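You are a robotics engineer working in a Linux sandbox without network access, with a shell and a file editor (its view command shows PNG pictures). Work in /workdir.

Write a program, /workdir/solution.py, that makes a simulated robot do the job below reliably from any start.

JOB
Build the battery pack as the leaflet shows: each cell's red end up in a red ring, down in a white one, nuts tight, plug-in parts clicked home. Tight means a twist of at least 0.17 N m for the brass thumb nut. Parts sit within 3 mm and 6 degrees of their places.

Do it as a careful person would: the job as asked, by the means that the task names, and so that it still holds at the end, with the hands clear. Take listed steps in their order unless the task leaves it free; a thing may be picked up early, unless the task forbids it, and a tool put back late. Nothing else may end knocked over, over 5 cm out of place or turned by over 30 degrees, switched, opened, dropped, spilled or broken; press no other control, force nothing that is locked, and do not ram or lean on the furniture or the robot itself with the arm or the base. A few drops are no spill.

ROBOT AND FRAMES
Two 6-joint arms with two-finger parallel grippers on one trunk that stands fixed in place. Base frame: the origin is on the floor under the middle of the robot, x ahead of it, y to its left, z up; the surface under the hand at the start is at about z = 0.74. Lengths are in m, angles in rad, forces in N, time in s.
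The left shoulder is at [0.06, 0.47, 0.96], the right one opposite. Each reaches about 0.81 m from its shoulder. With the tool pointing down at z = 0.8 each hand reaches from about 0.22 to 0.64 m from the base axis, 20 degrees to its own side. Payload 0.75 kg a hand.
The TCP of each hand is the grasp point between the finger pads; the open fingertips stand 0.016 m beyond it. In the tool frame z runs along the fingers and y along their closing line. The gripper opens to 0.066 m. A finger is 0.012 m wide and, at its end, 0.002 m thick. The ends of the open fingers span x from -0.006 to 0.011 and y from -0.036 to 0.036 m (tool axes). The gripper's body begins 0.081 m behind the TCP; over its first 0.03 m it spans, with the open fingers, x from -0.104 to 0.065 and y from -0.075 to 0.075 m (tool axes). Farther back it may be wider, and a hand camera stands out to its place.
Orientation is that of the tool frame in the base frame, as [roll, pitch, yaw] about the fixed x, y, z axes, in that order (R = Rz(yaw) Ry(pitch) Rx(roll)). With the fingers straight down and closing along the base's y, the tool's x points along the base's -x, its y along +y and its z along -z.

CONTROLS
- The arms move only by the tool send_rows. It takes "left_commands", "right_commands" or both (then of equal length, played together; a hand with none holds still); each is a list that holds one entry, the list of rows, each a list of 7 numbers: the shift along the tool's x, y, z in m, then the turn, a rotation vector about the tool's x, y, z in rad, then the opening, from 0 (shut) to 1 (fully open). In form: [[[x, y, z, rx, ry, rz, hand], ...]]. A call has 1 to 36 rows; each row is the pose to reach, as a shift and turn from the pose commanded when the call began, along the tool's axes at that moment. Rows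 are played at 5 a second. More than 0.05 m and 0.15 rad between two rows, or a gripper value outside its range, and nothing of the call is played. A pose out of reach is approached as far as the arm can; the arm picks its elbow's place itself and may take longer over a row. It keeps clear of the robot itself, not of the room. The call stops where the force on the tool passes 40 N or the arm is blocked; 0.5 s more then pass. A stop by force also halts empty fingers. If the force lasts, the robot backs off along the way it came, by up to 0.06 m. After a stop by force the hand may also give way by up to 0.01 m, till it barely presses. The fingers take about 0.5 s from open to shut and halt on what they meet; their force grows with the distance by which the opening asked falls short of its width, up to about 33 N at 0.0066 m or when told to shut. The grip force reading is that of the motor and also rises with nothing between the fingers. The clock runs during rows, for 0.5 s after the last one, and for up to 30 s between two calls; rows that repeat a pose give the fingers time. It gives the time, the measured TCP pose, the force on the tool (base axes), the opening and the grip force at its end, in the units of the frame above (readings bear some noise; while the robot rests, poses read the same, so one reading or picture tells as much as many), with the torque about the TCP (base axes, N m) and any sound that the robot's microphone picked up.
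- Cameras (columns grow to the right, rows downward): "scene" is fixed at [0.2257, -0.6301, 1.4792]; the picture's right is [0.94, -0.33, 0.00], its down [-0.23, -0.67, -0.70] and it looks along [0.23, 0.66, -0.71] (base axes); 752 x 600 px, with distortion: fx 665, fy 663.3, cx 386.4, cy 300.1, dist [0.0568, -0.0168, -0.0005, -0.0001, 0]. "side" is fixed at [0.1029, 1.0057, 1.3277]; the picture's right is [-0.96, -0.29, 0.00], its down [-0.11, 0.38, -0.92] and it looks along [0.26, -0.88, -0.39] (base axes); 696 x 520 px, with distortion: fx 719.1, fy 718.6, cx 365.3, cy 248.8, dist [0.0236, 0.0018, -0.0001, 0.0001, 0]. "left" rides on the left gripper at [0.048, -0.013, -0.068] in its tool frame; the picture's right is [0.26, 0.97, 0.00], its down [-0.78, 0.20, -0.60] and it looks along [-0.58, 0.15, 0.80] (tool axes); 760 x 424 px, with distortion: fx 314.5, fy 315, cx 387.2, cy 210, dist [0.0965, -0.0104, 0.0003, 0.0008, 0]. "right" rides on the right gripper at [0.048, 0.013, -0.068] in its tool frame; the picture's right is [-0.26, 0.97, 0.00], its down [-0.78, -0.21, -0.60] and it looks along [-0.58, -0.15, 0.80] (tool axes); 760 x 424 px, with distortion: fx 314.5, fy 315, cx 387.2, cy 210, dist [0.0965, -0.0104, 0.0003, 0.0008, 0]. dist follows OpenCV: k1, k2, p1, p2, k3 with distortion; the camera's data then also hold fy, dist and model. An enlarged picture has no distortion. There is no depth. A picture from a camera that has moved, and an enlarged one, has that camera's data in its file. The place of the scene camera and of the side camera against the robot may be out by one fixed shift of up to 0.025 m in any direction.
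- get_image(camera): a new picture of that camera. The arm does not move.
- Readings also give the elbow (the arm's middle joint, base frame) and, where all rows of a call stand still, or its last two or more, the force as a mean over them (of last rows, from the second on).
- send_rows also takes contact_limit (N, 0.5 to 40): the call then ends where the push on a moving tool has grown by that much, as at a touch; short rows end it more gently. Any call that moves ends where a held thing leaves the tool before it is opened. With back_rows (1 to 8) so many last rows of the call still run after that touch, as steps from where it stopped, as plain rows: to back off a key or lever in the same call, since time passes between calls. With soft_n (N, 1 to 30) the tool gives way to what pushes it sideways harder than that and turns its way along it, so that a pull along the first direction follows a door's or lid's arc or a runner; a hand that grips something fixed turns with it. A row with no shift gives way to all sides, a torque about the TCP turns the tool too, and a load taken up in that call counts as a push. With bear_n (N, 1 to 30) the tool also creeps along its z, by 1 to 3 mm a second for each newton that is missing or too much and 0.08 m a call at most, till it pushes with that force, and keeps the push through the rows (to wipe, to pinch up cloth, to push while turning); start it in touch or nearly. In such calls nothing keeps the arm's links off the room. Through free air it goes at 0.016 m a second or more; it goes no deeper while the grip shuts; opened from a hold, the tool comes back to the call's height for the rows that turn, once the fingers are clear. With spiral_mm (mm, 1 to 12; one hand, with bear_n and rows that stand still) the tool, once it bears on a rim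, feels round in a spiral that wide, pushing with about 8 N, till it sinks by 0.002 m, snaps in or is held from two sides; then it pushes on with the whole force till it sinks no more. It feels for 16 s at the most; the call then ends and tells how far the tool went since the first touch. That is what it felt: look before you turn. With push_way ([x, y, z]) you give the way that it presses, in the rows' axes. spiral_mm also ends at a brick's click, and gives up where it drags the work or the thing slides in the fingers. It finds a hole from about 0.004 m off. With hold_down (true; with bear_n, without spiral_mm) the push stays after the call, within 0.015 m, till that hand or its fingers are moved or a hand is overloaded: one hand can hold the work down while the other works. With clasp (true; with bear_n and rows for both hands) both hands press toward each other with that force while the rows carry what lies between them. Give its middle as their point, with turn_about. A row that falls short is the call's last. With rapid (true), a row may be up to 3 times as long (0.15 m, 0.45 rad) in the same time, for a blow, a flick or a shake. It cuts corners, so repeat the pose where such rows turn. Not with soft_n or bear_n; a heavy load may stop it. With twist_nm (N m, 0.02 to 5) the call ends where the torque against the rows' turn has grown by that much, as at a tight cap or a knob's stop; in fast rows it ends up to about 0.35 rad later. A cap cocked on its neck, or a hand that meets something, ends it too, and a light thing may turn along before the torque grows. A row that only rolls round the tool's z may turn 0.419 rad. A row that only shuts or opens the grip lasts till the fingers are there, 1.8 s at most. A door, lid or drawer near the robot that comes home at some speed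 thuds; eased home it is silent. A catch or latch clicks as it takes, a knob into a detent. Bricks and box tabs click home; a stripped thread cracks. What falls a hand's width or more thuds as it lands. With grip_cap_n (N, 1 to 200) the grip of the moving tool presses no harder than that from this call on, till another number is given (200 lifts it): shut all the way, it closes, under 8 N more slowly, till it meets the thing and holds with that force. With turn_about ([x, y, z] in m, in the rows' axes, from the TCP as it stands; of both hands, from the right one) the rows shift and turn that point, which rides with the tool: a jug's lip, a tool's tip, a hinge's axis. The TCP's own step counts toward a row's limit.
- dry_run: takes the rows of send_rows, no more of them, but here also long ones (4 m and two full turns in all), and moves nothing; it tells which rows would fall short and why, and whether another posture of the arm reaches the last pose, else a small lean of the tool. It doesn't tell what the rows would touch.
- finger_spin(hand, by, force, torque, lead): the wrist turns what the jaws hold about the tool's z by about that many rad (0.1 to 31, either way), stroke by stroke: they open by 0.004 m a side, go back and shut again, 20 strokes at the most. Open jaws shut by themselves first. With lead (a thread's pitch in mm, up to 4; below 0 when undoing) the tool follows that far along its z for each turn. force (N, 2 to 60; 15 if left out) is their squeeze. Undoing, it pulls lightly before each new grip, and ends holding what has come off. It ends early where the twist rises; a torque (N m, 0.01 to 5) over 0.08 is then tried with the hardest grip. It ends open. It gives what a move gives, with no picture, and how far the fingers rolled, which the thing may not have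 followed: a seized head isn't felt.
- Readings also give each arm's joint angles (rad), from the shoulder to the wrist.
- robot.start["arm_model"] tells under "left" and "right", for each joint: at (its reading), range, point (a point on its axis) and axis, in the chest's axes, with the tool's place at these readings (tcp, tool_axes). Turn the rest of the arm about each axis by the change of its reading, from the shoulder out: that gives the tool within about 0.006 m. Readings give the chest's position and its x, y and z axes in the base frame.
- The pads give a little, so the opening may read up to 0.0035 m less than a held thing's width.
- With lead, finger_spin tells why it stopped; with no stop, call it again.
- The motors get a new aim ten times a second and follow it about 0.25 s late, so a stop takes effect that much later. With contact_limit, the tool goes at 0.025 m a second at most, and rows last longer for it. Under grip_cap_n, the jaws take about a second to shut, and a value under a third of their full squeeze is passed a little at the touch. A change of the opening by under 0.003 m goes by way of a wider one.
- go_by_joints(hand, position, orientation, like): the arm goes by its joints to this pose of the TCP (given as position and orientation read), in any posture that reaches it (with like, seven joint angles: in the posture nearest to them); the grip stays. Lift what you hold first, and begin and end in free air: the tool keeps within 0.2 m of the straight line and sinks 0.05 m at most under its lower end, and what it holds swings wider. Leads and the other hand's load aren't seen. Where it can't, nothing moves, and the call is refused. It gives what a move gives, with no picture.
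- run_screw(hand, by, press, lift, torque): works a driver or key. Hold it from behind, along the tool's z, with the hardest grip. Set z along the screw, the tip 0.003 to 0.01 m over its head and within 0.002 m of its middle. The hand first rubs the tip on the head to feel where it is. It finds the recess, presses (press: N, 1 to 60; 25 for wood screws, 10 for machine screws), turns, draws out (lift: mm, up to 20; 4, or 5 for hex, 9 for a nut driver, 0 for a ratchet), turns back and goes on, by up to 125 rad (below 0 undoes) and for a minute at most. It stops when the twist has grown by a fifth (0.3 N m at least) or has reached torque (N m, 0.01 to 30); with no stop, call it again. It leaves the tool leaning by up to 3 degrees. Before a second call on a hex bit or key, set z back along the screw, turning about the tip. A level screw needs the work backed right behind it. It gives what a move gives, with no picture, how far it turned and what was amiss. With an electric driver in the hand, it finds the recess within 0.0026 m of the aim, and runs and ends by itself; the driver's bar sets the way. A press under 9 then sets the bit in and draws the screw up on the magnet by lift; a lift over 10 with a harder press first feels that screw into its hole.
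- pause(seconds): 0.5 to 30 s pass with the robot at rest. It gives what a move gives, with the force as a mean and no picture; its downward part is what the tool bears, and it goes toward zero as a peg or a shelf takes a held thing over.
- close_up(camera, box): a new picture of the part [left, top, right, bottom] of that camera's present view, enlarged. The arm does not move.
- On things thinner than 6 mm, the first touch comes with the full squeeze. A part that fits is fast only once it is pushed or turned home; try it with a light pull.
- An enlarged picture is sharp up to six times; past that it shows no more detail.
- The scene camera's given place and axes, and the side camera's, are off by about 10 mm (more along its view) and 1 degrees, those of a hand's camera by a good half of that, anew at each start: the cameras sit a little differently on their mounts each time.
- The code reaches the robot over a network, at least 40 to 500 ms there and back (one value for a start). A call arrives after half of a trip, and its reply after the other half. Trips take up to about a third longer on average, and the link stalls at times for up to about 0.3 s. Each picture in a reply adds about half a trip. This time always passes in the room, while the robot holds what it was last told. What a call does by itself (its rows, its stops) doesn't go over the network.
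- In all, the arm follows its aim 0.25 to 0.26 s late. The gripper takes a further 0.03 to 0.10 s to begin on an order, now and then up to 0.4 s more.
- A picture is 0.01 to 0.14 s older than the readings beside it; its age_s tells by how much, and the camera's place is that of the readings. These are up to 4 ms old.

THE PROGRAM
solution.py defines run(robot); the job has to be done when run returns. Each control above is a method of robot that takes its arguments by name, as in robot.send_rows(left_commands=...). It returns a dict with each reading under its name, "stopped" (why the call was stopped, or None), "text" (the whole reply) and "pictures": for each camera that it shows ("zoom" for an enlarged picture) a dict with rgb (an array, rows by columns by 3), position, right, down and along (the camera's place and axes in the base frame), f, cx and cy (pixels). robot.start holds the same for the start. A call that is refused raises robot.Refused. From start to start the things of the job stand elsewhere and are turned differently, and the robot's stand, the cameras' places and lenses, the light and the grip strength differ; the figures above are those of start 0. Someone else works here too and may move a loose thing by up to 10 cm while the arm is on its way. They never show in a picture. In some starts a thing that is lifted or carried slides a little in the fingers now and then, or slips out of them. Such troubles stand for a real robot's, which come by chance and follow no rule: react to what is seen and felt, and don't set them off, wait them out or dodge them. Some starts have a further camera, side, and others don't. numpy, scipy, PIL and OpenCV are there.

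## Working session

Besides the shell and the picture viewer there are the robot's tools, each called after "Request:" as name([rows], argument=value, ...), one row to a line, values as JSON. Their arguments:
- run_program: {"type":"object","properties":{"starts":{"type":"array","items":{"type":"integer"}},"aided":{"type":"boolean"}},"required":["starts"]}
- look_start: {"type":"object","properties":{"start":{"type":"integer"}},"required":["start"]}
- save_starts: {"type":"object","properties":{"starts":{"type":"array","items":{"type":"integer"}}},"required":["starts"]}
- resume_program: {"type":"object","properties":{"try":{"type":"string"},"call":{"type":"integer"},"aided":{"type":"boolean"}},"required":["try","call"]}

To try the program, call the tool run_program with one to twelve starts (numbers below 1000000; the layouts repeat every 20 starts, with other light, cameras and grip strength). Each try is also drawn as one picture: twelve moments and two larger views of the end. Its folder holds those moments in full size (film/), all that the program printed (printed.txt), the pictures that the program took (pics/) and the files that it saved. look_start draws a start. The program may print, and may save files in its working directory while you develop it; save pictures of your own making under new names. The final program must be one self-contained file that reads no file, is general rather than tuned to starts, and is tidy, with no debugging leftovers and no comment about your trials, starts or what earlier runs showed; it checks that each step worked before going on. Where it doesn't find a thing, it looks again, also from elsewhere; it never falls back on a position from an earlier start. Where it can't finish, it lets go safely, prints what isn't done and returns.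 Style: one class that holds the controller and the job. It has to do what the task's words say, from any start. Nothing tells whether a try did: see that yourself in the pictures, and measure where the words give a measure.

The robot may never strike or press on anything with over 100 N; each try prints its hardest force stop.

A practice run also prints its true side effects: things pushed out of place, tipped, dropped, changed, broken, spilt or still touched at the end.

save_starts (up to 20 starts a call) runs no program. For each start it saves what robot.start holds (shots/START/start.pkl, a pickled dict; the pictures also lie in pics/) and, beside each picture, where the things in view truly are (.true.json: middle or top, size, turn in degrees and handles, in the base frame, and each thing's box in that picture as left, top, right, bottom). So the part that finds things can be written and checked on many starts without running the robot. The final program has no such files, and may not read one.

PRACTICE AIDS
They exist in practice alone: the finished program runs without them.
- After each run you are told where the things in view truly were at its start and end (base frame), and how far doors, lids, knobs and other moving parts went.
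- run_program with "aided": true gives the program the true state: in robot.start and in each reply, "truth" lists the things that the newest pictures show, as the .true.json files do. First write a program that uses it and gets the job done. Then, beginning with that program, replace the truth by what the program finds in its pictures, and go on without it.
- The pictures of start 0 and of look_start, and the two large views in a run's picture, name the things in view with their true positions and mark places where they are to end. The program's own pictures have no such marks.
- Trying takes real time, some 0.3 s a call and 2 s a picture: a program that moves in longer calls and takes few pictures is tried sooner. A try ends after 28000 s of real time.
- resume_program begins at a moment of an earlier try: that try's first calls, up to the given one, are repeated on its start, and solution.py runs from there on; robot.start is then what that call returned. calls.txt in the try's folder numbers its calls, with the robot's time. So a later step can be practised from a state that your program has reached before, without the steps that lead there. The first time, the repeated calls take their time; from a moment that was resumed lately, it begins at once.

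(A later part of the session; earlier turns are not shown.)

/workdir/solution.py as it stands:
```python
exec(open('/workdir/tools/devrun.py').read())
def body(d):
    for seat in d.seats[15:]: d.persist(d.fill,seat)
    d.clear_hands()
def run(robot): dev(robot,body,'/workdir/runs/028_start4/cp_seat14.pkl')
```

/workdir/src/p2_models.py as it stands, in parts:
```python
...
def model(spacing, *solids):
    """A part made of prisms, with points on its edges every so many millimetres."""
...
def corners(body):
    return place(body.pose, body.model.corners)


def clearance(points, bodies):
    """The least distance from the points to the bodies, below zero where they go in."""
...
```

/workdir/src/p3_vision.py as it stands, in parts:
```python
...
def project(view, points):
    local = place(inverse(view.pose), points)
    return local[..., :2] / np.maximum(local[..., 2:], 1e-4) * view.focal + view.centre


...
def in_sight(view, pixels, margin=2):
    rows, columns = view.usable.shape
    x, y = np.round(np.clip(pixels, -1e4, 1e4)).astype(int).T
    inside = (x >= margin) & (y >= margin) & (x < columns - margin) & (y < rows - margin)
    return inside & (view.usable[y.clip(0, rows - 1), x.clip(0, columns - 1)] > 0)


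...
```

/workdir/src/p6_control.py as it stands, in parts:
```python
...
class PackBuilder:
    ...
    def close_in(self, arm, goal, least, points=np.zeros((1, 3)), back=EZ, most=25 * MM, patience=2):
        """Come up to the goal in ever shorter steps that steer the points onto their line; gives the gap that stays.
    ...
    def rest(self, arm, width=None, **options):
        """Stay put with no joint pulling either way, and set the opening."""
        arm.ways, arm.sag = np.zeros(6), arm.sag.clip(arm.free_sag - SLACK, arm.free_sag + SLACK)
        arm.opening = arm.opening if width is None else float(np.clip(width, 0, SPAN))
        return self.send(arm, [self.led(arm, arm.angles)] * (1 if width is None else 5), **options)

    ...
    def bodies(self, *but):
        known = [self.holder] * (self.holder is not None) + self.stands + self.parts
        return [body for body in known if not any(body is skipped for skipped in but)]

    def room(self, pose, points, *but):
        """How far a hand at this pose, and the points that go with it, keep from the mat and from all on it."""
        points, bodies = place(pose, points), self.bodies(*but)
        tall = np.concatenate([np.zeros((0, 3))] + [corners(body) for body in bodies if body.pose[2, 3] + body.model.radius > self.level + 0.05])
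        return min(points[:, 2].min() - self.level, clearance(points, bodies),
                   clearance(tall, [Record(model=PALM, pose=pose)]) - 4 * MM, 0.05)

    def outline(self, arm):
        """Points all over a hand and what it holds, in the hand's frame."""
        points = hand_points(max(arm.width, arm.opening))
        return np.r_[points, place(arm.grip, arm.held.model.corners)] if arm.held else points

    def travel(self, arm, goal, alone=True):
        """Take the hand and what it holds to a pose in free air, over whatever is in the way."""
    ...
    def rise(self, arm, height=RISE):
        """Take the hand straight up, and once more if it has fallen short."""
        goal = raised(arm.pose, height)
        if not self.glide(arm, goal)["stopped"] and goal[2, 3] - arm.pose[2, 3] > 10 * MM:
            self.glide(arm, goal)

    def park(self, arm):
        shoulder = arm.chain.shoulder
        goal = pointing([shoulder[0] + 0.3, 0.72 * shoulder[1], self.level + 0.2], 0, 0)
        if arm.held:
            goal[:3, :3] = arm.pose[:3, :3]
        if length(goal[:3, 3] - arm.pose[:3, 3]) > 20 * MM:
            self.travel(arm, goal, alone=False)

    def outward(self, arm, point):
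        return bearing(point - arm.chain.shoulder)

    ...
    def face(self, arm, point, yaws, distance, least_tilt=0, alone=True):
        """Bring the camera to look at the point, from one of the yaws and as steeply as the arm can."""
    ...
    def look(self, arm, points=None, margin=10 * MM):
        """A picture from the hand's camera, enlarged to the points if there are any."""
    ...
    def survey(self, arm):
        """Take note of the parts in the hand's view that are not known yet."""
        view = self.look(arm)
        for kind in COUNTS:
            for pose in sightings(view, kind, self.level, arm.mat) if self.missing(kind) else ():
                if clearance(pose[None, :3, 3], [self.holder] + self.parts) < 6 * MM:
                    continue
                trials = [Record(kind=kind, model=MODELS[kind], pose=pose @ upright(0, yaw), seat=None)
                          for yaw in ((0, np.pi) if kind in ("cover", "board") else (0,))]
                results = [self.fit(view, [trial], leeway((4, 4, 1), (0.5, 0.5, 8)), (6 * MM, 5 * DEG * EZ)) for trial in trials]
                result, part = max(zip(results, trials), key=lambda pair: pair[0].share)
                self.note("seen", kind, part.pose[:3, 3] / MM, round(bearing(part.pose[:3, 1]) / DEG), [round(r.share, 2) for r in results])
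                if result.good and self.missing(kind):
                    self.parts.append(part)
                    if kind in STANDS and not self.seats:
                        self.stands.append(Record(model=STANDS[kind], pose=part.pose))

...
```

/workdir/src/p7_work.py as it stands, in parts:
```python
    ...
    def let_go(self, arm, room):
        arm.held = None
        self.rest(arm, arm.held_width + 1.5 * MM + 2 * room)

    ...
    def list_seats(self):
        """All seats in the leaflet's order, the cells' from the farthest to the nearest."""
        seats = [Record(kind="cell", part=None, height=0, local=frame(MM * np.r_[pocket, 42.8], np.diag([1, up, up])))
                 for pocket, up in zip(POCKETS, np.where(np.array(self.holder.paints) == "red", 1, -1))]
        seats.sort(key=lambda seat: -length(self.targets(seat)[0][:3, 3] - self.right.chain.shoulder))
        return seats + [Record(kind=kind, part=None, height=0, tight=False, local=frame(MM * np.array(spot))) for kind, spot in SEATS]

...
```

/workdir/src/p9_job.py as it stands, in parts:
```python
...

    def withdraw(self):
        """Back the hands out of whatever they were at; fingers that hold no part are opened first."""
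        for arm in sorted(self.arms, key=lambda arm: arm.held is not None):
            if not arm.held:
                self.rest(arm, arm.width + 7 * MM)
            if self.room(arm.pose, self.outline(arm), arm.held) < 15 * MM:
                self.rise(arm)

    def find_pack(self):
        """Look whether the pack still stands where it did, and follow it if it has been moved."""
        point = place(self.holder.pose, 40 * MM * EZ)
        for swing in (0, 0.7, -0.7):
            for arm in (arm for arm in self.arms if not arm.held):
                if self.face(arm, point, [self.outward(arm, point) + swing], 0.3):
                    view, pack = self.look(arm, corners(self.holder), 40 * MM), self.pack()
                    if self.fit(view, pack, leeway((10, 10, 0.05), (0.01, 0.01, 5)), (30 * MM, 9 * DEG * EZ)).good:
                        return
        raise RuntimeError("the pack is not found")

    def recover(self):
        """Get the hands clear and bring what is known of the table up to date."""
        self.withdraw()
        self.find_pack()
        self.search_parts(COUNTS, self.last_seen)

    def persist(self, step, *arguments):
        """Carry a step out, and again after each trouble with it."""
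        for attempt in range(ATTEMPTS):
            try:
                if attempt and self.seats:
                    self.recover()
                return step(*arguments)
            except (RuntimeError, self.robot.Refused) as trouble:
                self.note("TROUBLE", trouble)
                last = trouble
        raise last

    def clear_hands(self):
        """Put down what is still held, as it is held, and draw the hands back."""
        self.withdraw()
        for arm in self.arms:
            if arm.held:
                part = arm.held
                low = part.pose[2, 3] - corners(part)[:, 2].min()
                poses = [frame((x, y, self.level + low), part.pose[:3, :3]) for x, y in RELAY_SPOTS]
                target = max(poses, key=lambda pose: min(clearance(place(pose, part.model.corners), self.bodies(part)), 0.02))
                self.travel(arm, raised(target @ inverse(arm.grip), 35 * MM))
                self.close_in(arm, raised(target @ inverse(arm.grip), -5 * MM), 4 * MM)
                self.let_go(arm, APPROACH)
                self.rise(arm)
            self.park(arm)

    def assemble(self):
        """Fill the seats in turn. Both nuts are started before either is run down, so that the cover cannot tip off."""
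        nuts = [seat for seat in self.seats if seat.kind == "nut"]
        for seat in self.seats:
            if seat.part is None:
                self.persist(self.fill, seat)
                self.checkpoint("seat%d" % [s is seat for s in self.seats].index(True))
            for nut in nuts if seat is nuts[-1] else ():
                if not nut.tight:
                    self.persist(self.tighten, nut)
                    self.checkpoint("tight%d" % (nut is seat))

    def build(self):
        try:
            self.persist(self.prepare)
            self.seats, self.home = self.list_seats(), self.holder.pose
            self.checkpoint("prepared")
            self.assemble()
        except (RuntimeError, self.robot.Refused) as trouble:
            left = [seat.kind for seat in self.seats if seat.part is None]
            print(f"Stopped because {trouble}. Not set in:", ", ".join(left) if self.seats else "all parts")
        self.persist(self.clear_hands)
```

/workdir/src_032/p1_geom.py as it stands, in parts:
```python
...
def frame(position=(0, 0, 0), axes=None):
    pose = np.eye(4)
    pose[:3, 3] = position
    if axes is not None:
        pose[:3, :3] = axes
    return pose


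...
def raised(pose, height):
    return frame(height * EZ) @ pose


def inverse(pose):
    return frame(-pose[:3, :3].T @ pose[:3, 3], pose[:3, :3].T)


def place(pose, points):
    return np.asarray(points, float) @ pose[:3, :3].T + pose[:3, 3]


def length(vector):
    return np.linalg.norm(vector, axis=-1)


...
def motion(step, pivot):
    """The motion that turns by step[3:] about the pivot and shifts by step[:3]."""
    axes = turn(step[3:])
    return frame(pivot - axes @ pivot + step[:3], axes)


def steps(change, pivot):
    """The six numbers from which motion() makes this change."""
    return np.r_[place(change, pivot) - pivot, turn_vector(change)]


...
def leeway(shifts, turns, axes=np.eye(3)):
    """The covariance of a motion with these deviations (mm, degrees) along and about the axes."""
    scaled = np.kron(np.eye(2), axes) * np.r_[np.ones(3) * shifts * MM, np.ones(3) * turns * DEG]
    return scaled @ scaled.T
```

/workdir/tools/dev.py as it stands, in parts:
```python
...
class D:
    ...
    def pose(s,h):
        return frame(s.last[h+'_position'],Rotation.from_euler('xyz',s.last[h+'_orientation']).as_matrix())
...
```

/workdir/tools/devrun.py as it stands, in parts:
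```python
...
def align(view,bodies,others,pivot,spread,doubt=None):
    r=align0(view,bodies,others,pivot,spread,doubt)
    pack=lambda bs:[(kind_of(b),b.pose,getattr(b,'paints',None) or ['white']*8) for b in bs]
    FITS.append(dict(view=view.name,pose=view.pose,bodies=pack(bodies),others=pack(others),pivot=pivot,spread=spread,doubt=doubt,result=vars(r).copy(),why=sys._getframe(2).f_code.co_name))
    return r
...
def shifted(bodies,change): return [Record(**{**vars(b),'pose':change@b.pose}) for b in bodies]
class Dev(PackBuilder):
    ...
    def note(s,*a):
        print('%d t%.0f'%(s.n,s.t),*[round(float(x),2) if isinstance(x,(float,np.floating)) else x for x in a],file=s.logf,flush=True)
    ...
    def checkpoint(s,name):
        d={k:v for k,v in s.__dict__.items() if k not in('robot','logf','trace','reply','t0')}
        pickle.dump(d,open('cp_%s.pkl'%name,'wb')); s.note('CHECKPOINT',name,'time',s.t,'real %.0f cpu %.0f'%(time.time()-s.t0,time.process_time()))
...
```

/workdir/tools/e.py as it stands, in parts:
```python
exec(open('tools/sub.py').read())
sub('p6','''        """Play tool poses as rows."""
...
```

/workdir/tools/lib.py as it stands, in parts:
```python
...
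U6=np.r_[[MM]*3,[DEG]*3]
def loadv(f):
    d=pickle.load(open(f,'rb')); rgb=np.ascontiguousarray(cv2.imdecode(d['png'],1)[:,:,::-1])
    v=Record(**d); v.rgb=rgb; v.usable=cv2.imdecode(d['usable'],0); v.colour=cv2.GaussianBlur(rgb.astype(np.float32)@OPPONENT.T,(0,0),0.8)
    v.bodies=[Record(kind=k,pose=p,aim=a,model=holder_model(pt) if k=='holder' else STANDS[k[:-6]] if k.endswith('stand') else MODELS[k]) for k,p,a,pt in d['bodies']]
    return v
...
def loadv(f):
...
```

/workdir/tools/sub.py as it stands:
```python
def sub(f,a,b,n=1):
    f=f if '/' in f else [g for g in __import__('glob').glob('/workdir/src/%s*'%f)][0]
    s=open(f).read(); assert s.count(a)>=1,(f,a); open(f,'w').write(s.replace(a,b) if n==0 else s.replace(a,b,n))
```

Request:
resume_program(try="028_start4", call=552)

```text
start 4: the program ran to its end; ended at 1048 s after 54 calls; force stops 0; side effects: none; picture: runs/037_start4/film.png
truly, at the start (base frame, m): teal lithium cell middle [0.375, 0.245, 0.757], turned 90.0 degrees; teal lithium cell middle [0.375, 0.195, 0.757], turned 90.0 degrees; teal lithium cell middle [0.375, 0.145, 0.757], turned 90.0 degrees; teal lithium cell middle [0.375, 0.095, 0.757], turned 90.0 degrees; teal lithium cell middle [0.475, 0.245, 0.757], turned 90.0 degrees; teal lithium cell middle [0.475, 0.195, 0.757], turned 90.0 degrees; teal lithium cell middle [0.475, 0.145, 0.757], turned 90.0 degrees; teal lithium cell middle [0.475, 0.095, 0.757], turned 90.0 degrees; cell spacer grid middle [0.365, -0.272, 0.769], turned -90.0 degrees; copper contact plate middle [0.585, 0.225, 0.756], turned -90.0 degrees; copper contact plate middle [0.585, 0.14, 0.756], turned -90.0 degrees; battery pack cover middle [0.46, -0.272, 0.767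], turned -90.0 degrees; brass thumb nut middle [0.555, 0.078, 0.754], turned 90.0 degrees; brass thumb nut middle [0.61, 0.078, 0.754], turned 90.0 degrees; green temperature probe middle [0.57, -0.262, 0.772], turned -90.0 degrees; blue blade fuse middle [0.57, -0.21, 0.761], turned -90.0 degrees
truly, at the end (base frame, m): teal lithium cell middle [0.488, -0.067, 0.791], turned 134.0 degrees; teal lithium cell middle [0.488, -0.033, 0.791], turned 148.0 degrees; teal lithium cell middle [0.488, -0.006, 0.791], turned -44.0 degrees; teal lithium cell middle [0.522, -0.006, 0.791], turned 151.0 degrees; teal lithium cell middle [0.488, -0.093, 0.791], turned 179.0 degrees; cell spacer grid middle [0.505, -0.05, 0.821], turned 90.0 degrees; copper contact plate middle [0.505, -0.08, 0.831], turned 91.0 degrees; copper contact plate middle [0.506, -0.02, 0.831], turned -90.0 degrees; battery pack cover middle [0.506, -0.05, 0.847], turned -90.0 degrees; brass thumb nut middle [0.555, 0.078, 0.754], turned 90.0 degrees; brass thumb nut middle [0.61, 0.078, 0.754], turned 90.0 degrees; green temperature probe middle [0.492, -0.049, 0.843], turned -63.0 degrees; blue blade fuse middle [0.514, -0.013, 0.858], turned -90.0 degrees; red protection module middle [0.513, -0.084, 0.857], turned -90.0 degrees; yellow banana plug middle [0.565, 0.437, 0.747], turned -90.0 degrees; red banana plug middle [0.605, 0.467, 0.747], turned -90.0 degrees
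```

```bash
cd /workdir; cut -c1-250 runs/037_start4/log.txt | grep -vE "^(left|right|chest)| pack | base " | tail -50
```

```text
552 t949 resumed /workdir/runs/028_start4/cp_seat14.pkl
552 t949 SEAT fuse [-36.2   8.   10.3] 1.0
552 t949 hold fuse right 0.02 5.0 36.0 0.0 [ 0.  0. 17.]
554 t952 fit v0554 fuse 0.92 54 [ 0.2 -0.1 -1.  -0.3  0.1 -4.2] [0.2 0.9 0.7 0.7 0.4 0.2]
555 t954   step right 24.21 [-0.8  0.8 19.6  0.1 -0.3 -0.2] [1.4, 0.3, 2.8]
556 t955   step right 10.79 [ 1.6  1.  11.  -0.1 -0.1 -0.1] [-9.0, -3.5, 3.5]
557 t956   step right 6.07 [ 1.6  0.   4.2 -0.  -0.1  0.2] [-10.1, -2.7, 2.6]
558 t958   step right 4.21 [ 2.3  0.7  2.3  0.2 -0.4  0.4] [0.5, 0.4, 3.8]
559 t959   step right 2.35 [ 0.9 -0.  -1.5  0.   0.2 -0.1] [-1.8, -0.6, 2.5]
560 t960 gripped fuse 4.3
565 t969 fit v0564 fuse 0.89 53 [ 0.   0.4  0.7  0.2 -0.   0. ] [0.1 0.1 0.1 0.3 0.1 0.1]
565 t969 grip [ 7.9 -0.   7.3] [-33.5   0.  -46.5]
566 t972   step right 10.0 [-0.2 -4.5  2.6 -0.4  0.2  0.1] [-9.7, -5.6, 0.7]
567 t973   step right 2.63 [-0.3  0.3  0.6  0.2  0.1 -0.1] [-3.1, -1.9, 1.1]
570 t974 fit v0569 fuse 0.82 50 [ 0.  -0.1 -0.1  0.4 -0.   0. ] [0.1 0.1 0.1 0.3 0.1 0.1]
570 t974 grip [ 8.  -0.   7.3] [-33.2   0.1 -46.7]
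571 t977   step right 6.83 [ 0.6  1.   9.9  0.7 -0.1 -0.1] [1.4, 1.2, 3.7]
572 t978   step right 5.45 [ 0.3 -0.1  3.   0.5 -0.1 -0.2] [1.7, 1.3, 3.0]
573 t979   step right 2.5 [-0.3 -0.4  0.3  0.5 -0.1 -0.1] [-1.5, -1.6, 3.9]
573 t979 entry
574 t983 REPLY send_rows stopped in row 2 (right hand): it sank and bears again, or is held from two sides; the commanded pose is now the measured one | ['the right tool went since the first touch: [0.0004, 0.0008, -0.005]', 'heard: snap', 'stopped i
574 t983 felt [1.  2.7 0.8] ['chest axes: [[1.0, 0.0, 0.0002], [0.0, 1.0, 0.0001], [-0.0002, -0.0001, 1.0]]', 'heard: snap', 'stopped in row 2 (right hand): it sank and bears again, or is held from two sides; the commanded pose is now the measured on
576 t987 SEAT probe [  0. -14. -16.] 1.0
576 t987 hold probe right 0.68 13.0 21.0 270.0 [ 0.  0. 38.]
580 t998 fit v0580 probe 0.86 63 [ 0.7  0.7 -0.6  0.2 -0.3  0. ] [0.3 0.4 0.3 0.4 0.3 8. ]
581 t1000   step right 23.22 [-2.4 -0.6 17.4 -0.   0.8 -0.3] [-4.5, -0.8, 2.3]
582 t1001   step right 9.58 [ 1.4  1.3  9.6  0.1 -0.5 -0.2] [0.6, -0.3, 3.4]
583 t1002   step right 6.0 [ 1.   0.3  3.1  0.  -0.5  0.1] [0.2, -0.1, 2.9]
584 t1003   step right 3.07 [-1.7 -0.1 -2.9  0.1  0.3  0.1] [-2.5, -0.9, 1.5]
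585 t1005 gripped probe 11.8
590 t1014 fit v0589 probe 0.57 16 [-0.   0.2  3.3 -0.6  0.  -0. ] [0.1 0.1 0.2 0.6 0.1 0.1]
590 t1014 grip [11.5 -0.  26.5] [-20.9  -0.  -53.3]
591 t1019   step right 10.0 [-0.5 -1.   7.1 -0.1  0.5 -0.3] [-0.6, -0.6, 2.7]
592 t1020   step right 7.11 [ 1.2  0.1  0.6  0.2 -0.1 -0.2] [1.5, 0.1, 4.0]
595 t1021 fit v0594 probe 0.43 12 [-0.  -0.1 -0.1  0.4 -0.  -0. ] [0.1 0.1 0.3 0.8 0.1 0.1]
595 t1021 fit v0594 probe 0.44 12 [-0.  -0.1 -0.1  0.6 -0.  -0. ] [0.1 0.1 0.3 0.9 0.1 0.1]
596 t1026   step right 6.5 [ 0.4 -0.   4.9  0.1  0.1  0.1] [1.6, 0.5, 2.9]
597 t1027   step right 2.7 [-0.  -0.2  1.9  0.1  0.1  0.1] [2.1, 1.5, 3.4]
598 t1028   step right 2.0 [-0.5 -0.6 -1.4 -0.1  0.2  0.3] [-9.5, -8.2, 0.1]
598 t1028 entry
599 t1033 REPLY send_rows stopped in row 2 (right hand): it sank and bears again, or is held from two sides; the commanded pose is now the measured one | ['the right tool went since the first touch: [0.0003, 0.0008, -0.0089]', 'heard: snap', 'stopped
599 t1033 felt [ 1.4  1.5 -0.8] ['chest axes: [[1.0, 0.0, 0.0002], [0.0, 1.0, 0.0001], [-0.0002, -0.0001, 1.0]]', 'heard: snap', 'stopped in row 2 (right hand): it sank and bears again, or is held from two sides; the commanded pose is now the measure
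606 t1048 CHECKPOINT end time 1048.5 real 171 cpu 15
```

```bash
cd /workdir; grep -hE "red end -?[0-9] " runs/032_*/log.txt | awk '{print $5,$6}' | sort | uniq -c; grep -hE " seen " runs/032_start2[36]/log.txt | grep plate
python3 - <<'EOF'
exec(open('tools/sub.py').read())
s=open('src/p9_job.py').read()
a=s.index('    def find_pack'); b=s.index('    def recover')
s=s[:a]+'''    def find_pack(self):
        """Look whether the pack still stands where it did, and follow it if it has been moved."""
        point, pack = place(self.holder.pose, 40 * MM * EZ), self.pack()
        on_mat = leeway((10, 10, 0.05), (0.01, 0.01, 5))
        for swing in (0, 0.7, -0.7):
            for arm in (arm for arm in self.arms if not arm.held):
                if not self.face(arm, point, [self.outward(arm, point) + swing], 0.3):
                    continue
                if self.fit(self.look(arm, corners(self.holder), 40 * MM), pack, on_mat, (30 * MM, 9 * DEG * EZ)).good:
                    return
                if self.fit(self.look(arm), pack, on_mat, (110 * MM, 25 * DEG * EZ)).good:
                    return
        raise RuntimeError("the pack is not found")

'''+s[b:]
a=s.index('    def build')
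s=s[:a]+'''    def build(self):
        try:
            self.persist(self.prepare)
            self.seats, self.home = self.list_seats(), self.holder.pose
            self.checkpoint("prepared")
            self.assemble()
        except Exception as trouble:
            print(f"Stopped because {trouble}.")
        for arm in self.arms:
            try:
                self.clear_hand(arm)
            except Exception as trouble:
                print(f"The {arm.side} hand is not drawn back because {trouble}.")
        undone = [f"{seat.kind} not set in" for seat in self.seats if seat.part is None]
        undone += ["nut not proved tight" for seat in self.seats if seat.kind == "nut" and seat.part and not seat.tight]
        print("The pack is built." if self.seats and not undone else "Not done: " + (", ".join(undone) or "all of it"))
'''
a=s.index('    def clear_hands'); b=s.index('    def assemble')
s=s[:a]+'''    def clear_hand(self, arm):
        """Put down what a hand still holds, as it is held, and draw the hand back."""
        self.withdraw(arm)
        if arm.held:
            part = arm.held
            low = part.pose[2, 3] - corners(part)[:, 2].min()
            poses = [frame((x, y, self.level + low), part.pose[:3, :3]) for x, y in RELAY_SPOTS]
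            target = max(poses, key=lambda pose: min(clearance(place(pose, part.model.corners), self.bodies(part)), 0.02)
                         + min(self.room(pose @ inverse(arm.grip), PALM.corners, part), 0))
            self.travel(arm, raised(target @ inverse(arm.grip), 35 * MM))
            self.close_in(arm, raised(target @ inverse(arm.grip), -5 * MM), 4 * MM)
            self.let_go(arm, 15 * MM)
            self.rise(arm)
        self.park(arm)

'''+s[b:]
a=s.index('    def withdraw'); b=s.index('    def find_pack')
s=s[:a]+'''    def withdraw(self, arm):
        """Back a hand out of whatever it was at; fingers that hold no part are opened first."""
        self.rest(arm, None if arm.held else arm.width + 7 * MM)
        if self.room(arm.pose, self.outline(arm), arm.held) < 15 * MM:
            self.rise(arm)

'''+s[b:]
s=s.replace('''        self.withdraw()
        self.find_pack()''','''        for arm in sorted(self.arms, key=lambda arm: arm.held is not None):
            self.withdraw(arm)
        self.find_pack()''')
s=s.replace('''            except (RuntimeError, self.robot.Refused) as trouble:
                self.note("TROUBLE", trouble)''','''            except Exception as trouble:
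                self.note("TROUBLE", trouble if isinstance(trouble, RuntimeError) else traceback.format_exc())''')
open('src/p9_job.py','w').write(s)
sub('p6','''                results = [self.fit(view, [trial], leeway((4, 4, 1), (0.5, 0.5, 8)), (6 * MM, 5 * DEG * EZ)) for trial in trials]''','''                spread = leeway((4, 4, 5), (3, 3, 8)) if kind in WIDE and self.seats else leeway((4, 4, 1), (0.5, 0.5, 8))
                results = [self.fit(view, [trial], spread, (6 * MM, 5 * DEG * EZ), least=0.4) for trial in trials]''')
EOF
cat > tools/t.py <<'EOF'
exec(open('/workdir/tools/lib.py').read())
# wide pack search on survey pictures with a displaced belief
rs=np.random.RandomState(1)
for run,lo in (('032_start20',443),('032_start23',443),('032_start23',621),('032_start20',770),('032_start20',312)):
    for f in sorted(glob.glob('runs/%s/v*.pkl'%run)):
        n=int(f[-8:-4])
        if not lo<n<lo+30: continue
        v=loadv(f)
        if v.focal[0]>330: continue
        h=v.bodies[0]; p=project(v,corners(h))
        if in_sight(v,p).mean()<0.8: continue
        pack=[b for b in v.bodies if b is h or (length((b.pose-h.pose)[:2,3])<0.08 and not b.kind.endswith('stand'))]
        t=rs.uniform(0,6.28); d=motion(np.r_[0.09*np.cos(t),0.09*np.sin(t),0,0,0,rs.uniform(-.3,.3)],h.pose[:3,3]); moved=shifted(pack,d); t0=time.time()
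        r=align(v,moved,[b for b in v.bodies if not any(b is c for c in pack)],moved[0].pose[:3,3],leeway((10,10,.05),(.01,.01,5)),(110*MM,25*DEG*EZ))
        print(run,n,len(pack),round(r.share,2),round(r.count),steps(r.change@d,h.pose[:3,3])/U6,round(time.time()-t0,1))
EOF
python3 tools/t.py
```

```text
     11 0 1.0
     46 1 -1.0
     34 1 1.0
37 t74 seen plate [581.2 236.  745.9] 1 [np.float64(0.97)]
37 t74 seen plate [582.6 151.  745.8] 1 [np.float64(0.98)]
474 t863 seen plate [576.3 148.7 746. ] 1 [np.float64(0.88)]
483 t891 seen plate [547.9 146.6 745.8] -178 [np.float64(0.99)]
44 t103 seen plate [564.2 238.2 746.9] 1 [np.float64(0.97)]
44 t103 seen plate [565.7 153.  746.9] 1 [np.float64(0.98)]
455 t924 seen plate [520.8 162.8 746.8] -179 [np.float64(0.99)]
032_start20 449 10 0.17 160 [  0.37 -16.99   0.     0.     0.     0.26] 2.0
032_start20 454 10 0.76 813 [-0.05 -0.17  0.   -0.    0.    0.05] 4.9
032_start23 449 10 0.16 169 [-0.14 18.03  0.    0.    0.    0.15] 3.0
032_start23 454 10 0.71 746 [0.52 0.25 0.   0.   0.   0.15] 5.1
032_start23 464 10 0.74 742 [-0.18  0.62  0.    0.    0.    0.17] 5.7
032_start23 628 13 0.12 73 [-5.57 -1.27  0.    0.    0.    5.85] 2.8
032_start23 631 13 0.23 230 [-0.55 51.93 -0.    0.   -0.   -0.1 ] 6.9
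032_start23 639 13 0.7 721 [-0.24  0.63 -0.    0.   -0.   -0.05] 7.2
```

```bash
cd /workdir; cp tools/wrapper.py solution.py; cat solution.py; echo ----; cat tools/devrun.py; echo ----; wc -l src/*; ls runs | tail -20; df -h /workdir | tail -1
```

```text
exec(open('/workdir/tools/devrun.py').read())
def run(robot): dev(robot,lambda d:d.build())
----
# development harness: logs calls, saves views and checkpoints
import pickle,json,glob,sys,time,os,traceback,shutil
os.makedirs('src',exist_ok=True)
for f in sorted(glob.glob('/workdir/src/p[0-9]*.py')): shutil.copy(f,'src/')
SRC=''.join(open(f).read()+'\n' for f in sorted(glob.glob('src/p[0-9]*.py')))
open('all.py','w').write(SRC)
exec(compile(SRC,'all.py','exec'))
np.set_printoptions(precision=1,suppress=True,linewidth=200)
cv2.setNumThreads(1)
U6=np.r_[[MM]*3,[DEG]*3]
def kind_of(b): return getattr(b,'kind',None) or min(STANDS,key=lambda k:abs(STANDS[k].radius-b.model.radius))+' stand'
FITS=[]; align0=align
def align(view,bodies,others,pivot,spread,doubt=None):
    r=align0(view,bodies,others,pivot,spread,doubt)
    pack=lambda bs:[(kind_of(b),b.pose,getattr(b,'paints',None) or ['white']*8) for b in bs]
    FITS.append(dict(view=view.name,pose=view.pose,bodies=pack(bodies),others=pack(others),pivot=pivot,spread=spread,doubt=doubt,result=vars(r).copy(),why=sys._getframe(2).f_code.co_name))
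    return r
shifted0=shifted
def shifted(bodies,change): return [Record(**{**vars(b),'pose':change@b.pose}) for b in bodies]
class Dev(PackBuilder):
    def __init__(s,robot,resume=None):
        s.clicks=0; s.seen=set(); s.n=0; s.t=0; s.nv=0; s.logf=open('log.txt','w'); s.trace=[]; s.t0=time.time()
        if resume is None: super().__init__(robot)
        else:
            now=robot.start.get('time') or robot.pause(seconds=.5)['time']
            f=sorted(glob.glob(resume),key=lambda g:abs(pickle.load(open(g,'rb'))['t']-now))
            s.__dict__.update(pickle.load(open(f[0],'rb'))); s.robot=robot; s.reply=robot.start; s.take_readings(robot.start)
            for p in s.parts: p.model=MODELS[p.kind]
            s.holder.model=holder_model(s.holder.paints)
            for st,(k,sp) in zip(s.seats[8:],SEATS): st.kind=k; st.local=frame(MM*np.array(sp))
            for st in s.seats: st.height=getattr(st,'height',0); st.tight=getattr(st,'tight',False)
            for a in s.arms: a.free_sag=getattr(a,'free_sag',a.sag)
            s.home=getattr(s,'home',s.holder.pose)
            s.note('resumed',f[0])
    def note(s,*a):
        print('%d t%.0f'%(s.n,s.t),*[round(float(x),2) if isinstance(x,(float,np.floating)) else x for x in a],file=s.logf,flush=True)
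    def call(s,control,**k):
        r=super().call(control,**k); s.n+=1; s.t=r.get('time',s.t); s.reply=r if 'left_force' in r else getattr(s,'reply',None)
        x=[l for l in r['text'].split('\n') if l.strip() and not l.startswith(('left_','right_','chest','time')) and 'joints allow' not in l]
        if control not in('get_image','close_up') and (r.get('stopped') or tuple(x) not in s.seen or 'heard' in r['text']): s.note('REPLY',control,r.get('stopped'),'|',x); s.seen.add(tuple(x))
        if 'truth' in r: s.truth=r['truth']
        return r
    def drive(s,arm,path,learning=1.0,**k):
        a0=arm.angles; sag=arm.sag.copy(); fr=arm.ways.copy()
        r=super().drive(arm,path,learning,**k); free=learning>0
        s.trace.append(dict(n=s.n,side=arm.side,start=a0,path=np.array(path),end=arm.angles,sent=arm.sent,sag=sag,fr=fr,free=free,miss=offset(arm.pose,hand_pose(arm.chain,arm.errors,path[-1])),F=r[arm.side+'_force'],M=r[arm.side+'_ft_torque']))
        return r
    def look(s,arm,points=None,margin=10*MM):
        v=super().look(arm,points,margin); bodies=(); v.name='v%04d'%s.n
        pickle.dump(dict(png=cv2.imencode('.png',v.rgb[:,:,::-1],[16,1])[1],usable=cv2.imencode('.png',v.usable)[1],focal=v.focal,centre=v.centre,pose=v.pose,side=arm.side,hand=arm.pose,width=arm.width,mat=arm.mat,level=s.level,angles=arm.angles,
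            bodies=[(kind_of(b),b.pose,any(b is c for c in bodies),getattr(b,'paints',None)) for b in s.bodies()]),open(v.name+'.pkl','wb'))
        return v
    def checkpoint(s,name):
        d={k:v for k,v in s.__dict__.items() if k not in('robot','logf','trace','reply','t0')}
        pickle.dump(d,open('cp_%s.pkl'%name,'wb')); s.note('CHECKPOINT',name,'time',s.t,'real %.0f cpu %.0f'%(time.time()-s.t0,time.process_time()))
    def finish(s):
        pickle.dump(s.trace,open('trace.pkl','wb')); pickle.dump(FITS,open('fits.pkl','wb')); s.checkpoint('end')
def dev(robot,body,resume=None):
    d=Dev(robot,resume)
    try: body(d)
    except Exception:
        d.note(traceback.format_exc()); print(traceback.format_exc().splitlines()[-1])
    d.finish()
----
   88 src/p1_geom.py
  172 src/p2_models.py
  260 src/p3_vision.py
  100 src/p4_arm.py
  164 src/p5_find.py
  419 src/p6_control.py
  335 src/p7_work.py
  103 src/p8_fasten.py
   90 src/p9_job.py
 1731 total
029_start4
030_start4
031_start4
032_start20
032_start21
032_start22
032_start23
032_start25
032_start26
032_start27
032_start28
032_start29
032_start30
032_start31
032_start32
033_start20
034_start20
035_start20
036_start4
037_start4
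/dev/vda        252G  3.3G   78G   5% /
```

```bash
cd /workdir; cat src/p9*; cat src/p8*
```

```text
    # ------------------------------------------------------------------------ the whole job

    def fill(self, seat):
        self.note("SEAT", seat.kind, seat.local[:3, 3] / MM, seat.local[2, 2])
        arm = self.fetch(seat)
        self.insert(arm, seat)
        self.leave(arm, seat)

    def withdraw(self, arm):
        """Back a hand out of whatever it was at; fingers that hold no part are opened first."""
        self.rest(arm, None if arm.held else arm.width + 7 * MM)
        if self.room(arm.pose, self.outline(arm), arm.held) < 15 * MM:
            self.rise(arm)

    def find_pack(self):
        """Look whether the pack still stands where it did, and follow it if it has been moved."""
        point, pack = place(self.holder.pose, 40 * MM * EZ), self.pack()
        on_mat = leeway((10, 10, 0.05), (0.01, 0.01, 5))
        for swing in (0, 0.7, -0.7):
            for arm in (arm for arm in self.arms if not arm.held):
                if not self.face(arm, point, [self.outward(arm, point) + swing], 0.3):
                    continue
                if self.fit(self.look(arm, corners(self.holder), 40 * MM), pack, on_mat, (30 * MM, 9 * DEG * EZ)).good:
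                    return
                if self.fit(self.look(arm), pack, on_mat, (110 * MM, 25 * DEG * EZ)).good:
                    return
        raise RuntimeError("the pack is not found")

    def recover(self):
        """Get the hands clear and bring what is known of the table up to date."""
        for arm in sorted(self.arms, key=lambda arm: arm.held is not None):
            self.withdraw(arm)
        self.find_pack()
        self.search_parts(COUNTS, self.last_seen)

    def persist(self, step, *arguments):
        """Carry a step out, and again after each trouble with it."""
        for attempt in range(ATTEMPTS):
            try:
                if attempt and self.seats:
                    self.recover()
                return step(*arguments)
            except Exception as trouble:
                self.note("TROUBLE", trouble if isinstance(trouble, RuntimeError) else traceback.format_exc())
                last = trouble
        raise last

    def clear_hand(self, arm):
        """Put down what a hand still holds, as it is held, and draw the hand back."""
        self.withdraw(arm)
        if arm.held:
            part = arm.held
            low = part.pose[2, 3] - corners(part)[:, 2].min()
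            poses = [frame((x, y, self.level + low), part.pose[:3, :3]) for x, y in RELAY_SPOTS]
            target = max(poses, key=lambda pose: min(clearance(place(pose, part.model.corners), self.bodies(part)), 0.02)
                         + min(self.room(pose @ inverse(arm.grip), PALM.corners, part), 0))
            self.travel(arm, raised(target @ inverse(arm.grip), 35 * MM))
            self.close_in(arm, raised(target @ inverse(arm.grip), -5 * MM), 4 * MM)
            self.let_go(arm, 15 * MM)
            self.rise(arm)
        self.park(arm)

    def assemble(self):
        """Fill the seats in turn. Both nuts are started before either is run down, so that the cover cannot tip off."""
        nuts = [seat for seat in self.seats if seat.kind == "nut"]
        for seat in self.seats:
            if seat.part is None:
                self.persist(self.fill, seat)
                self.checkpoint("seat%d" % [s is seat for s in self.seats].index(True))
            for nut in nuts if seat is nuts[-1] else ():
                if not nut.tight:
                    self.persist(self.tighten, nut)
                    self.checkpoint("tight%d" % (nut is seat))

    def build(self):
        try:
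            self.persist(self.prepare)
            self.seats, self.home = self.list_seats(), self.holder.pose
            self.checkpoint("prepared")
            self.assemble()
        except Exception as trouble:
            print(f"Stopped because {trouble}.")
        for arm in self.arms:
            try:
                self.clear_hand(arm)
            except Exception as trouble:
                print(f"The {arm.side} hand is not drawn back because {trouble}.")
        undone = [f"{seat.kind} not set in" for seat in self.seats if seat.part is None]
        undone += ["nut not proved tight" for seat in self.seats if seat.kind == "nut" and seat.part and not seat.tight]
        print("The pack is built." if self.seats and not undone else "Not done: " + (", ".join(undone) or "all of it"))
    # ------------------------------------------------------------------------ nuts

    def swing(self, arm, hand, nut, start, end, shift=np.zeros(3), hop=0, **options):
        """Take the hand round the nut's axis as the thread leads, from this pose turned by one angle to another.

        On its way it moves aside by the shift, and it is higher by the hop in the middle."""
        poses = []
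        for share in np.linspace(0, 1, 15)[1:]:
            angle = start + share * (end - start)
            way = share * shift + (PITCH * angle / (2 * np.pi) + hop * np.sin(np.pi * share)) * EZ
            poses.append(motion(np.r_[way, angle * EZ], nut.pose[:3, 3]) @ hand)
        return self.drive(arm, [self.angles_for(arm, pose) for pose in poses], **options)

    def stroke(self, arm, seat, nut, push=0, **options):
        """Turn the gripped nut clockwise, drawing the pack back to where it stood as it tends to creep away."""
        astray = (self.home @ seat.local - self.holder.pose @ seat.local)[:3, 3] * (1, 1, 0)
        return self.swing(arm, raised(arm.pose, -push), nut, 0, -STROKE, unit(astray) * min(0.6 * length(astray), 3 * MM),
                          learning=0, **options)

    def start_nut(self, arm, seat, aim, points):
        """Press the nut lightly on its stud and, if a picture shows it centred there, give it a first stroke."""
        self.close_in(arm, raised(aim, 3 * MM), 2.5 * MM, points)
        miss = (arm.held.pose - self.line_up(arm, seat) @ arm.grip)[:3, 3]
        self.note("nut pressed", miss / MM)
        if length(miss[:2]) > 2.5 * MM:
            return False
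        self.stroke(arm, seat, arm.held, 3 * MM)
        seat.height = FITTINGS["nut"].entry - PITCH
        return True

    def sight_nut(self, arm, seat):
        """Look at a nut on its stud and measure how high it still stands above the cover."""
        nut = seat.part
        view = self.look_at_seat(arm, seat, nut)
        seated = self.sight_seat(view, seat, nut)
        nut.pose = raised(seated, seat.height)
        if not self.fit(view, [nut], leeway((0.4, 0.4, 1), 0.5), (3 * MM, 0 * EZ), least=0.35).good:
            raise RuntimeError("the nut is not seen on its stud")
        seat.height = nut.pose[2, 3] - seated[2, 3]

    def run_down(self, seat, twists):
        """Turn a started nut down stroke by stroke; tells whether the twist ended a stroke with the nut down."""
        nut = seat.part
        hold = self.best_hold(nut, self.targets(seat), turning=True)
        if hold.merit == -np.inf:
            raise RuntimeError("the nut is out of reach")
        arm, opening = hold.arm, hold.width + 7.5 * MM
        start = self.best_goal(arm, nut, hold.grip, hold.width, self.targets(seat), turning=True)[1]
        start = frame(-(start @ hold.grip)[:3, 3]) @ start
        self.note("tighten", arm.side, hold.merit, hold.tilt / DEG, bearing(start[:3, 1]) / DEG - 90)
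        arm.opening = opening
        self.travel(arm, upright(nut.pose[:3, 3] + 35 * MM * EZ, -STROKE) @ start)
        self.sight_nut(arm, seat)
        self.close_in(arm, upright(nut.pose[:3, 3] + 2 * MM * EZ, -STROKE) @ start, 6 * MM)
        for _ in range(70):
            hop = max(4 * MM - seat.height, 0)
            self.swing(arm, frame(nut.pose[:3, 3]) @ start, nut, -STROKE, 0, hop=hop, learning=0.4)
            self.sight_nut(arm, seat)
            miss = (inverse(arm.pose) @ frame(nut.pose[:3, 3]) @ start)[:3, 3]
            self.note("REGRIP height", seat.height / MM, "miss", miss / MM, "holder", self.holder.pose[:2, 3] / MM, bearing(self.holder.pose[:3, 0]) / DEG, "sag", arm.sag * 1e3)
            if length(miss / (2.5, 1.8, 2.5)) > 1 * MM:
                self.swing(arm, frame(nut.pose[:3, 3]) @ start, nut, 0, -STROKE, hop=hop, learning=0)
                continue
            self.set_opening(arm, 0)
            if abs(arm.width - hold.width) > 3.5 * MM:
                raise RuntimeError("the fingers missed the nut")
            limit = {"twist_nm": twists.pop(0)} if seat.height < NUT_DOWN else {}
            before = arm.pose
            reply = self.stroke(arm, seat, nut, 2 * MM * (seat.height > 6 * MM), **limit)
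            self.note("STROKE", steps(arm.pose @ inverse(before), nut.pose[:3, 3]) / U6, reply[arm.side + "_force"], list(reply[arm.side + "_ft_torque"]), reply[arm.side + "_grip_force"], limit, reply["stopped"])
            self.set_opening(arm, opening)
            if reply["stopped"] or not twists:
                break
            seat.height = max(seat.height - PITCH * STROKE / (2 * np.pi), 0)
        self.rise(arm)
        return arm.adrift and seat.height < NUT_DOWN

    def tighten(self, seat):
        """Run the nut down until it resists, then take hold afresh and prove the twist."""
        seat.tight = self.run_down(seat, TWISTS + PROOFS) and self.run_down(seat, list(PROOFS))
        self.note("TIGHT", seat.tight)

    # ------------------------------------------------------------------------ plug-in parts

    def bear_down(self, arm, force, rows, **options):
        """Let the robot press the hand straight down with a force."""
        lower = forward(arm.chain, self.angles_for(arm, raised(arm.pose, -5 * MM)))
        way = unit((inverse(arm.tool) @ lower)[:3, 3])
        self.send(arm, [arm.sent] * rows, bear_n=force, push_way=way.tolist(), **options)
        arm.sent, arm.adrift = self.led(arm, arm.angles), True

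    def plug_in(self, arm, seat, aim, points):
        """Let a part feel its way into its socket and press it; tells whether it clicked home."""
        def gap():
            return (place(arm.pose, points) - place(aim, points))[:, 2].mean()

        clicks = self.clicks
        self.bear_down(arm, 12, 2, spiral_mm=4)
        self.note("felt", (place(arm.pose, points) - place(aim, points)).mean(0) / MM, self.reply["text"].splitlines()[-3:])
        if self.clicks == clicks and gap() < FITTINGS[seat.kind].entry - 2.5 * MM:
            self.bear_down(arm, 22, 12)
            self.note("pressed", gap() / MM)
        return self.clicks > clicks or gap() < 0.7 * MM
```

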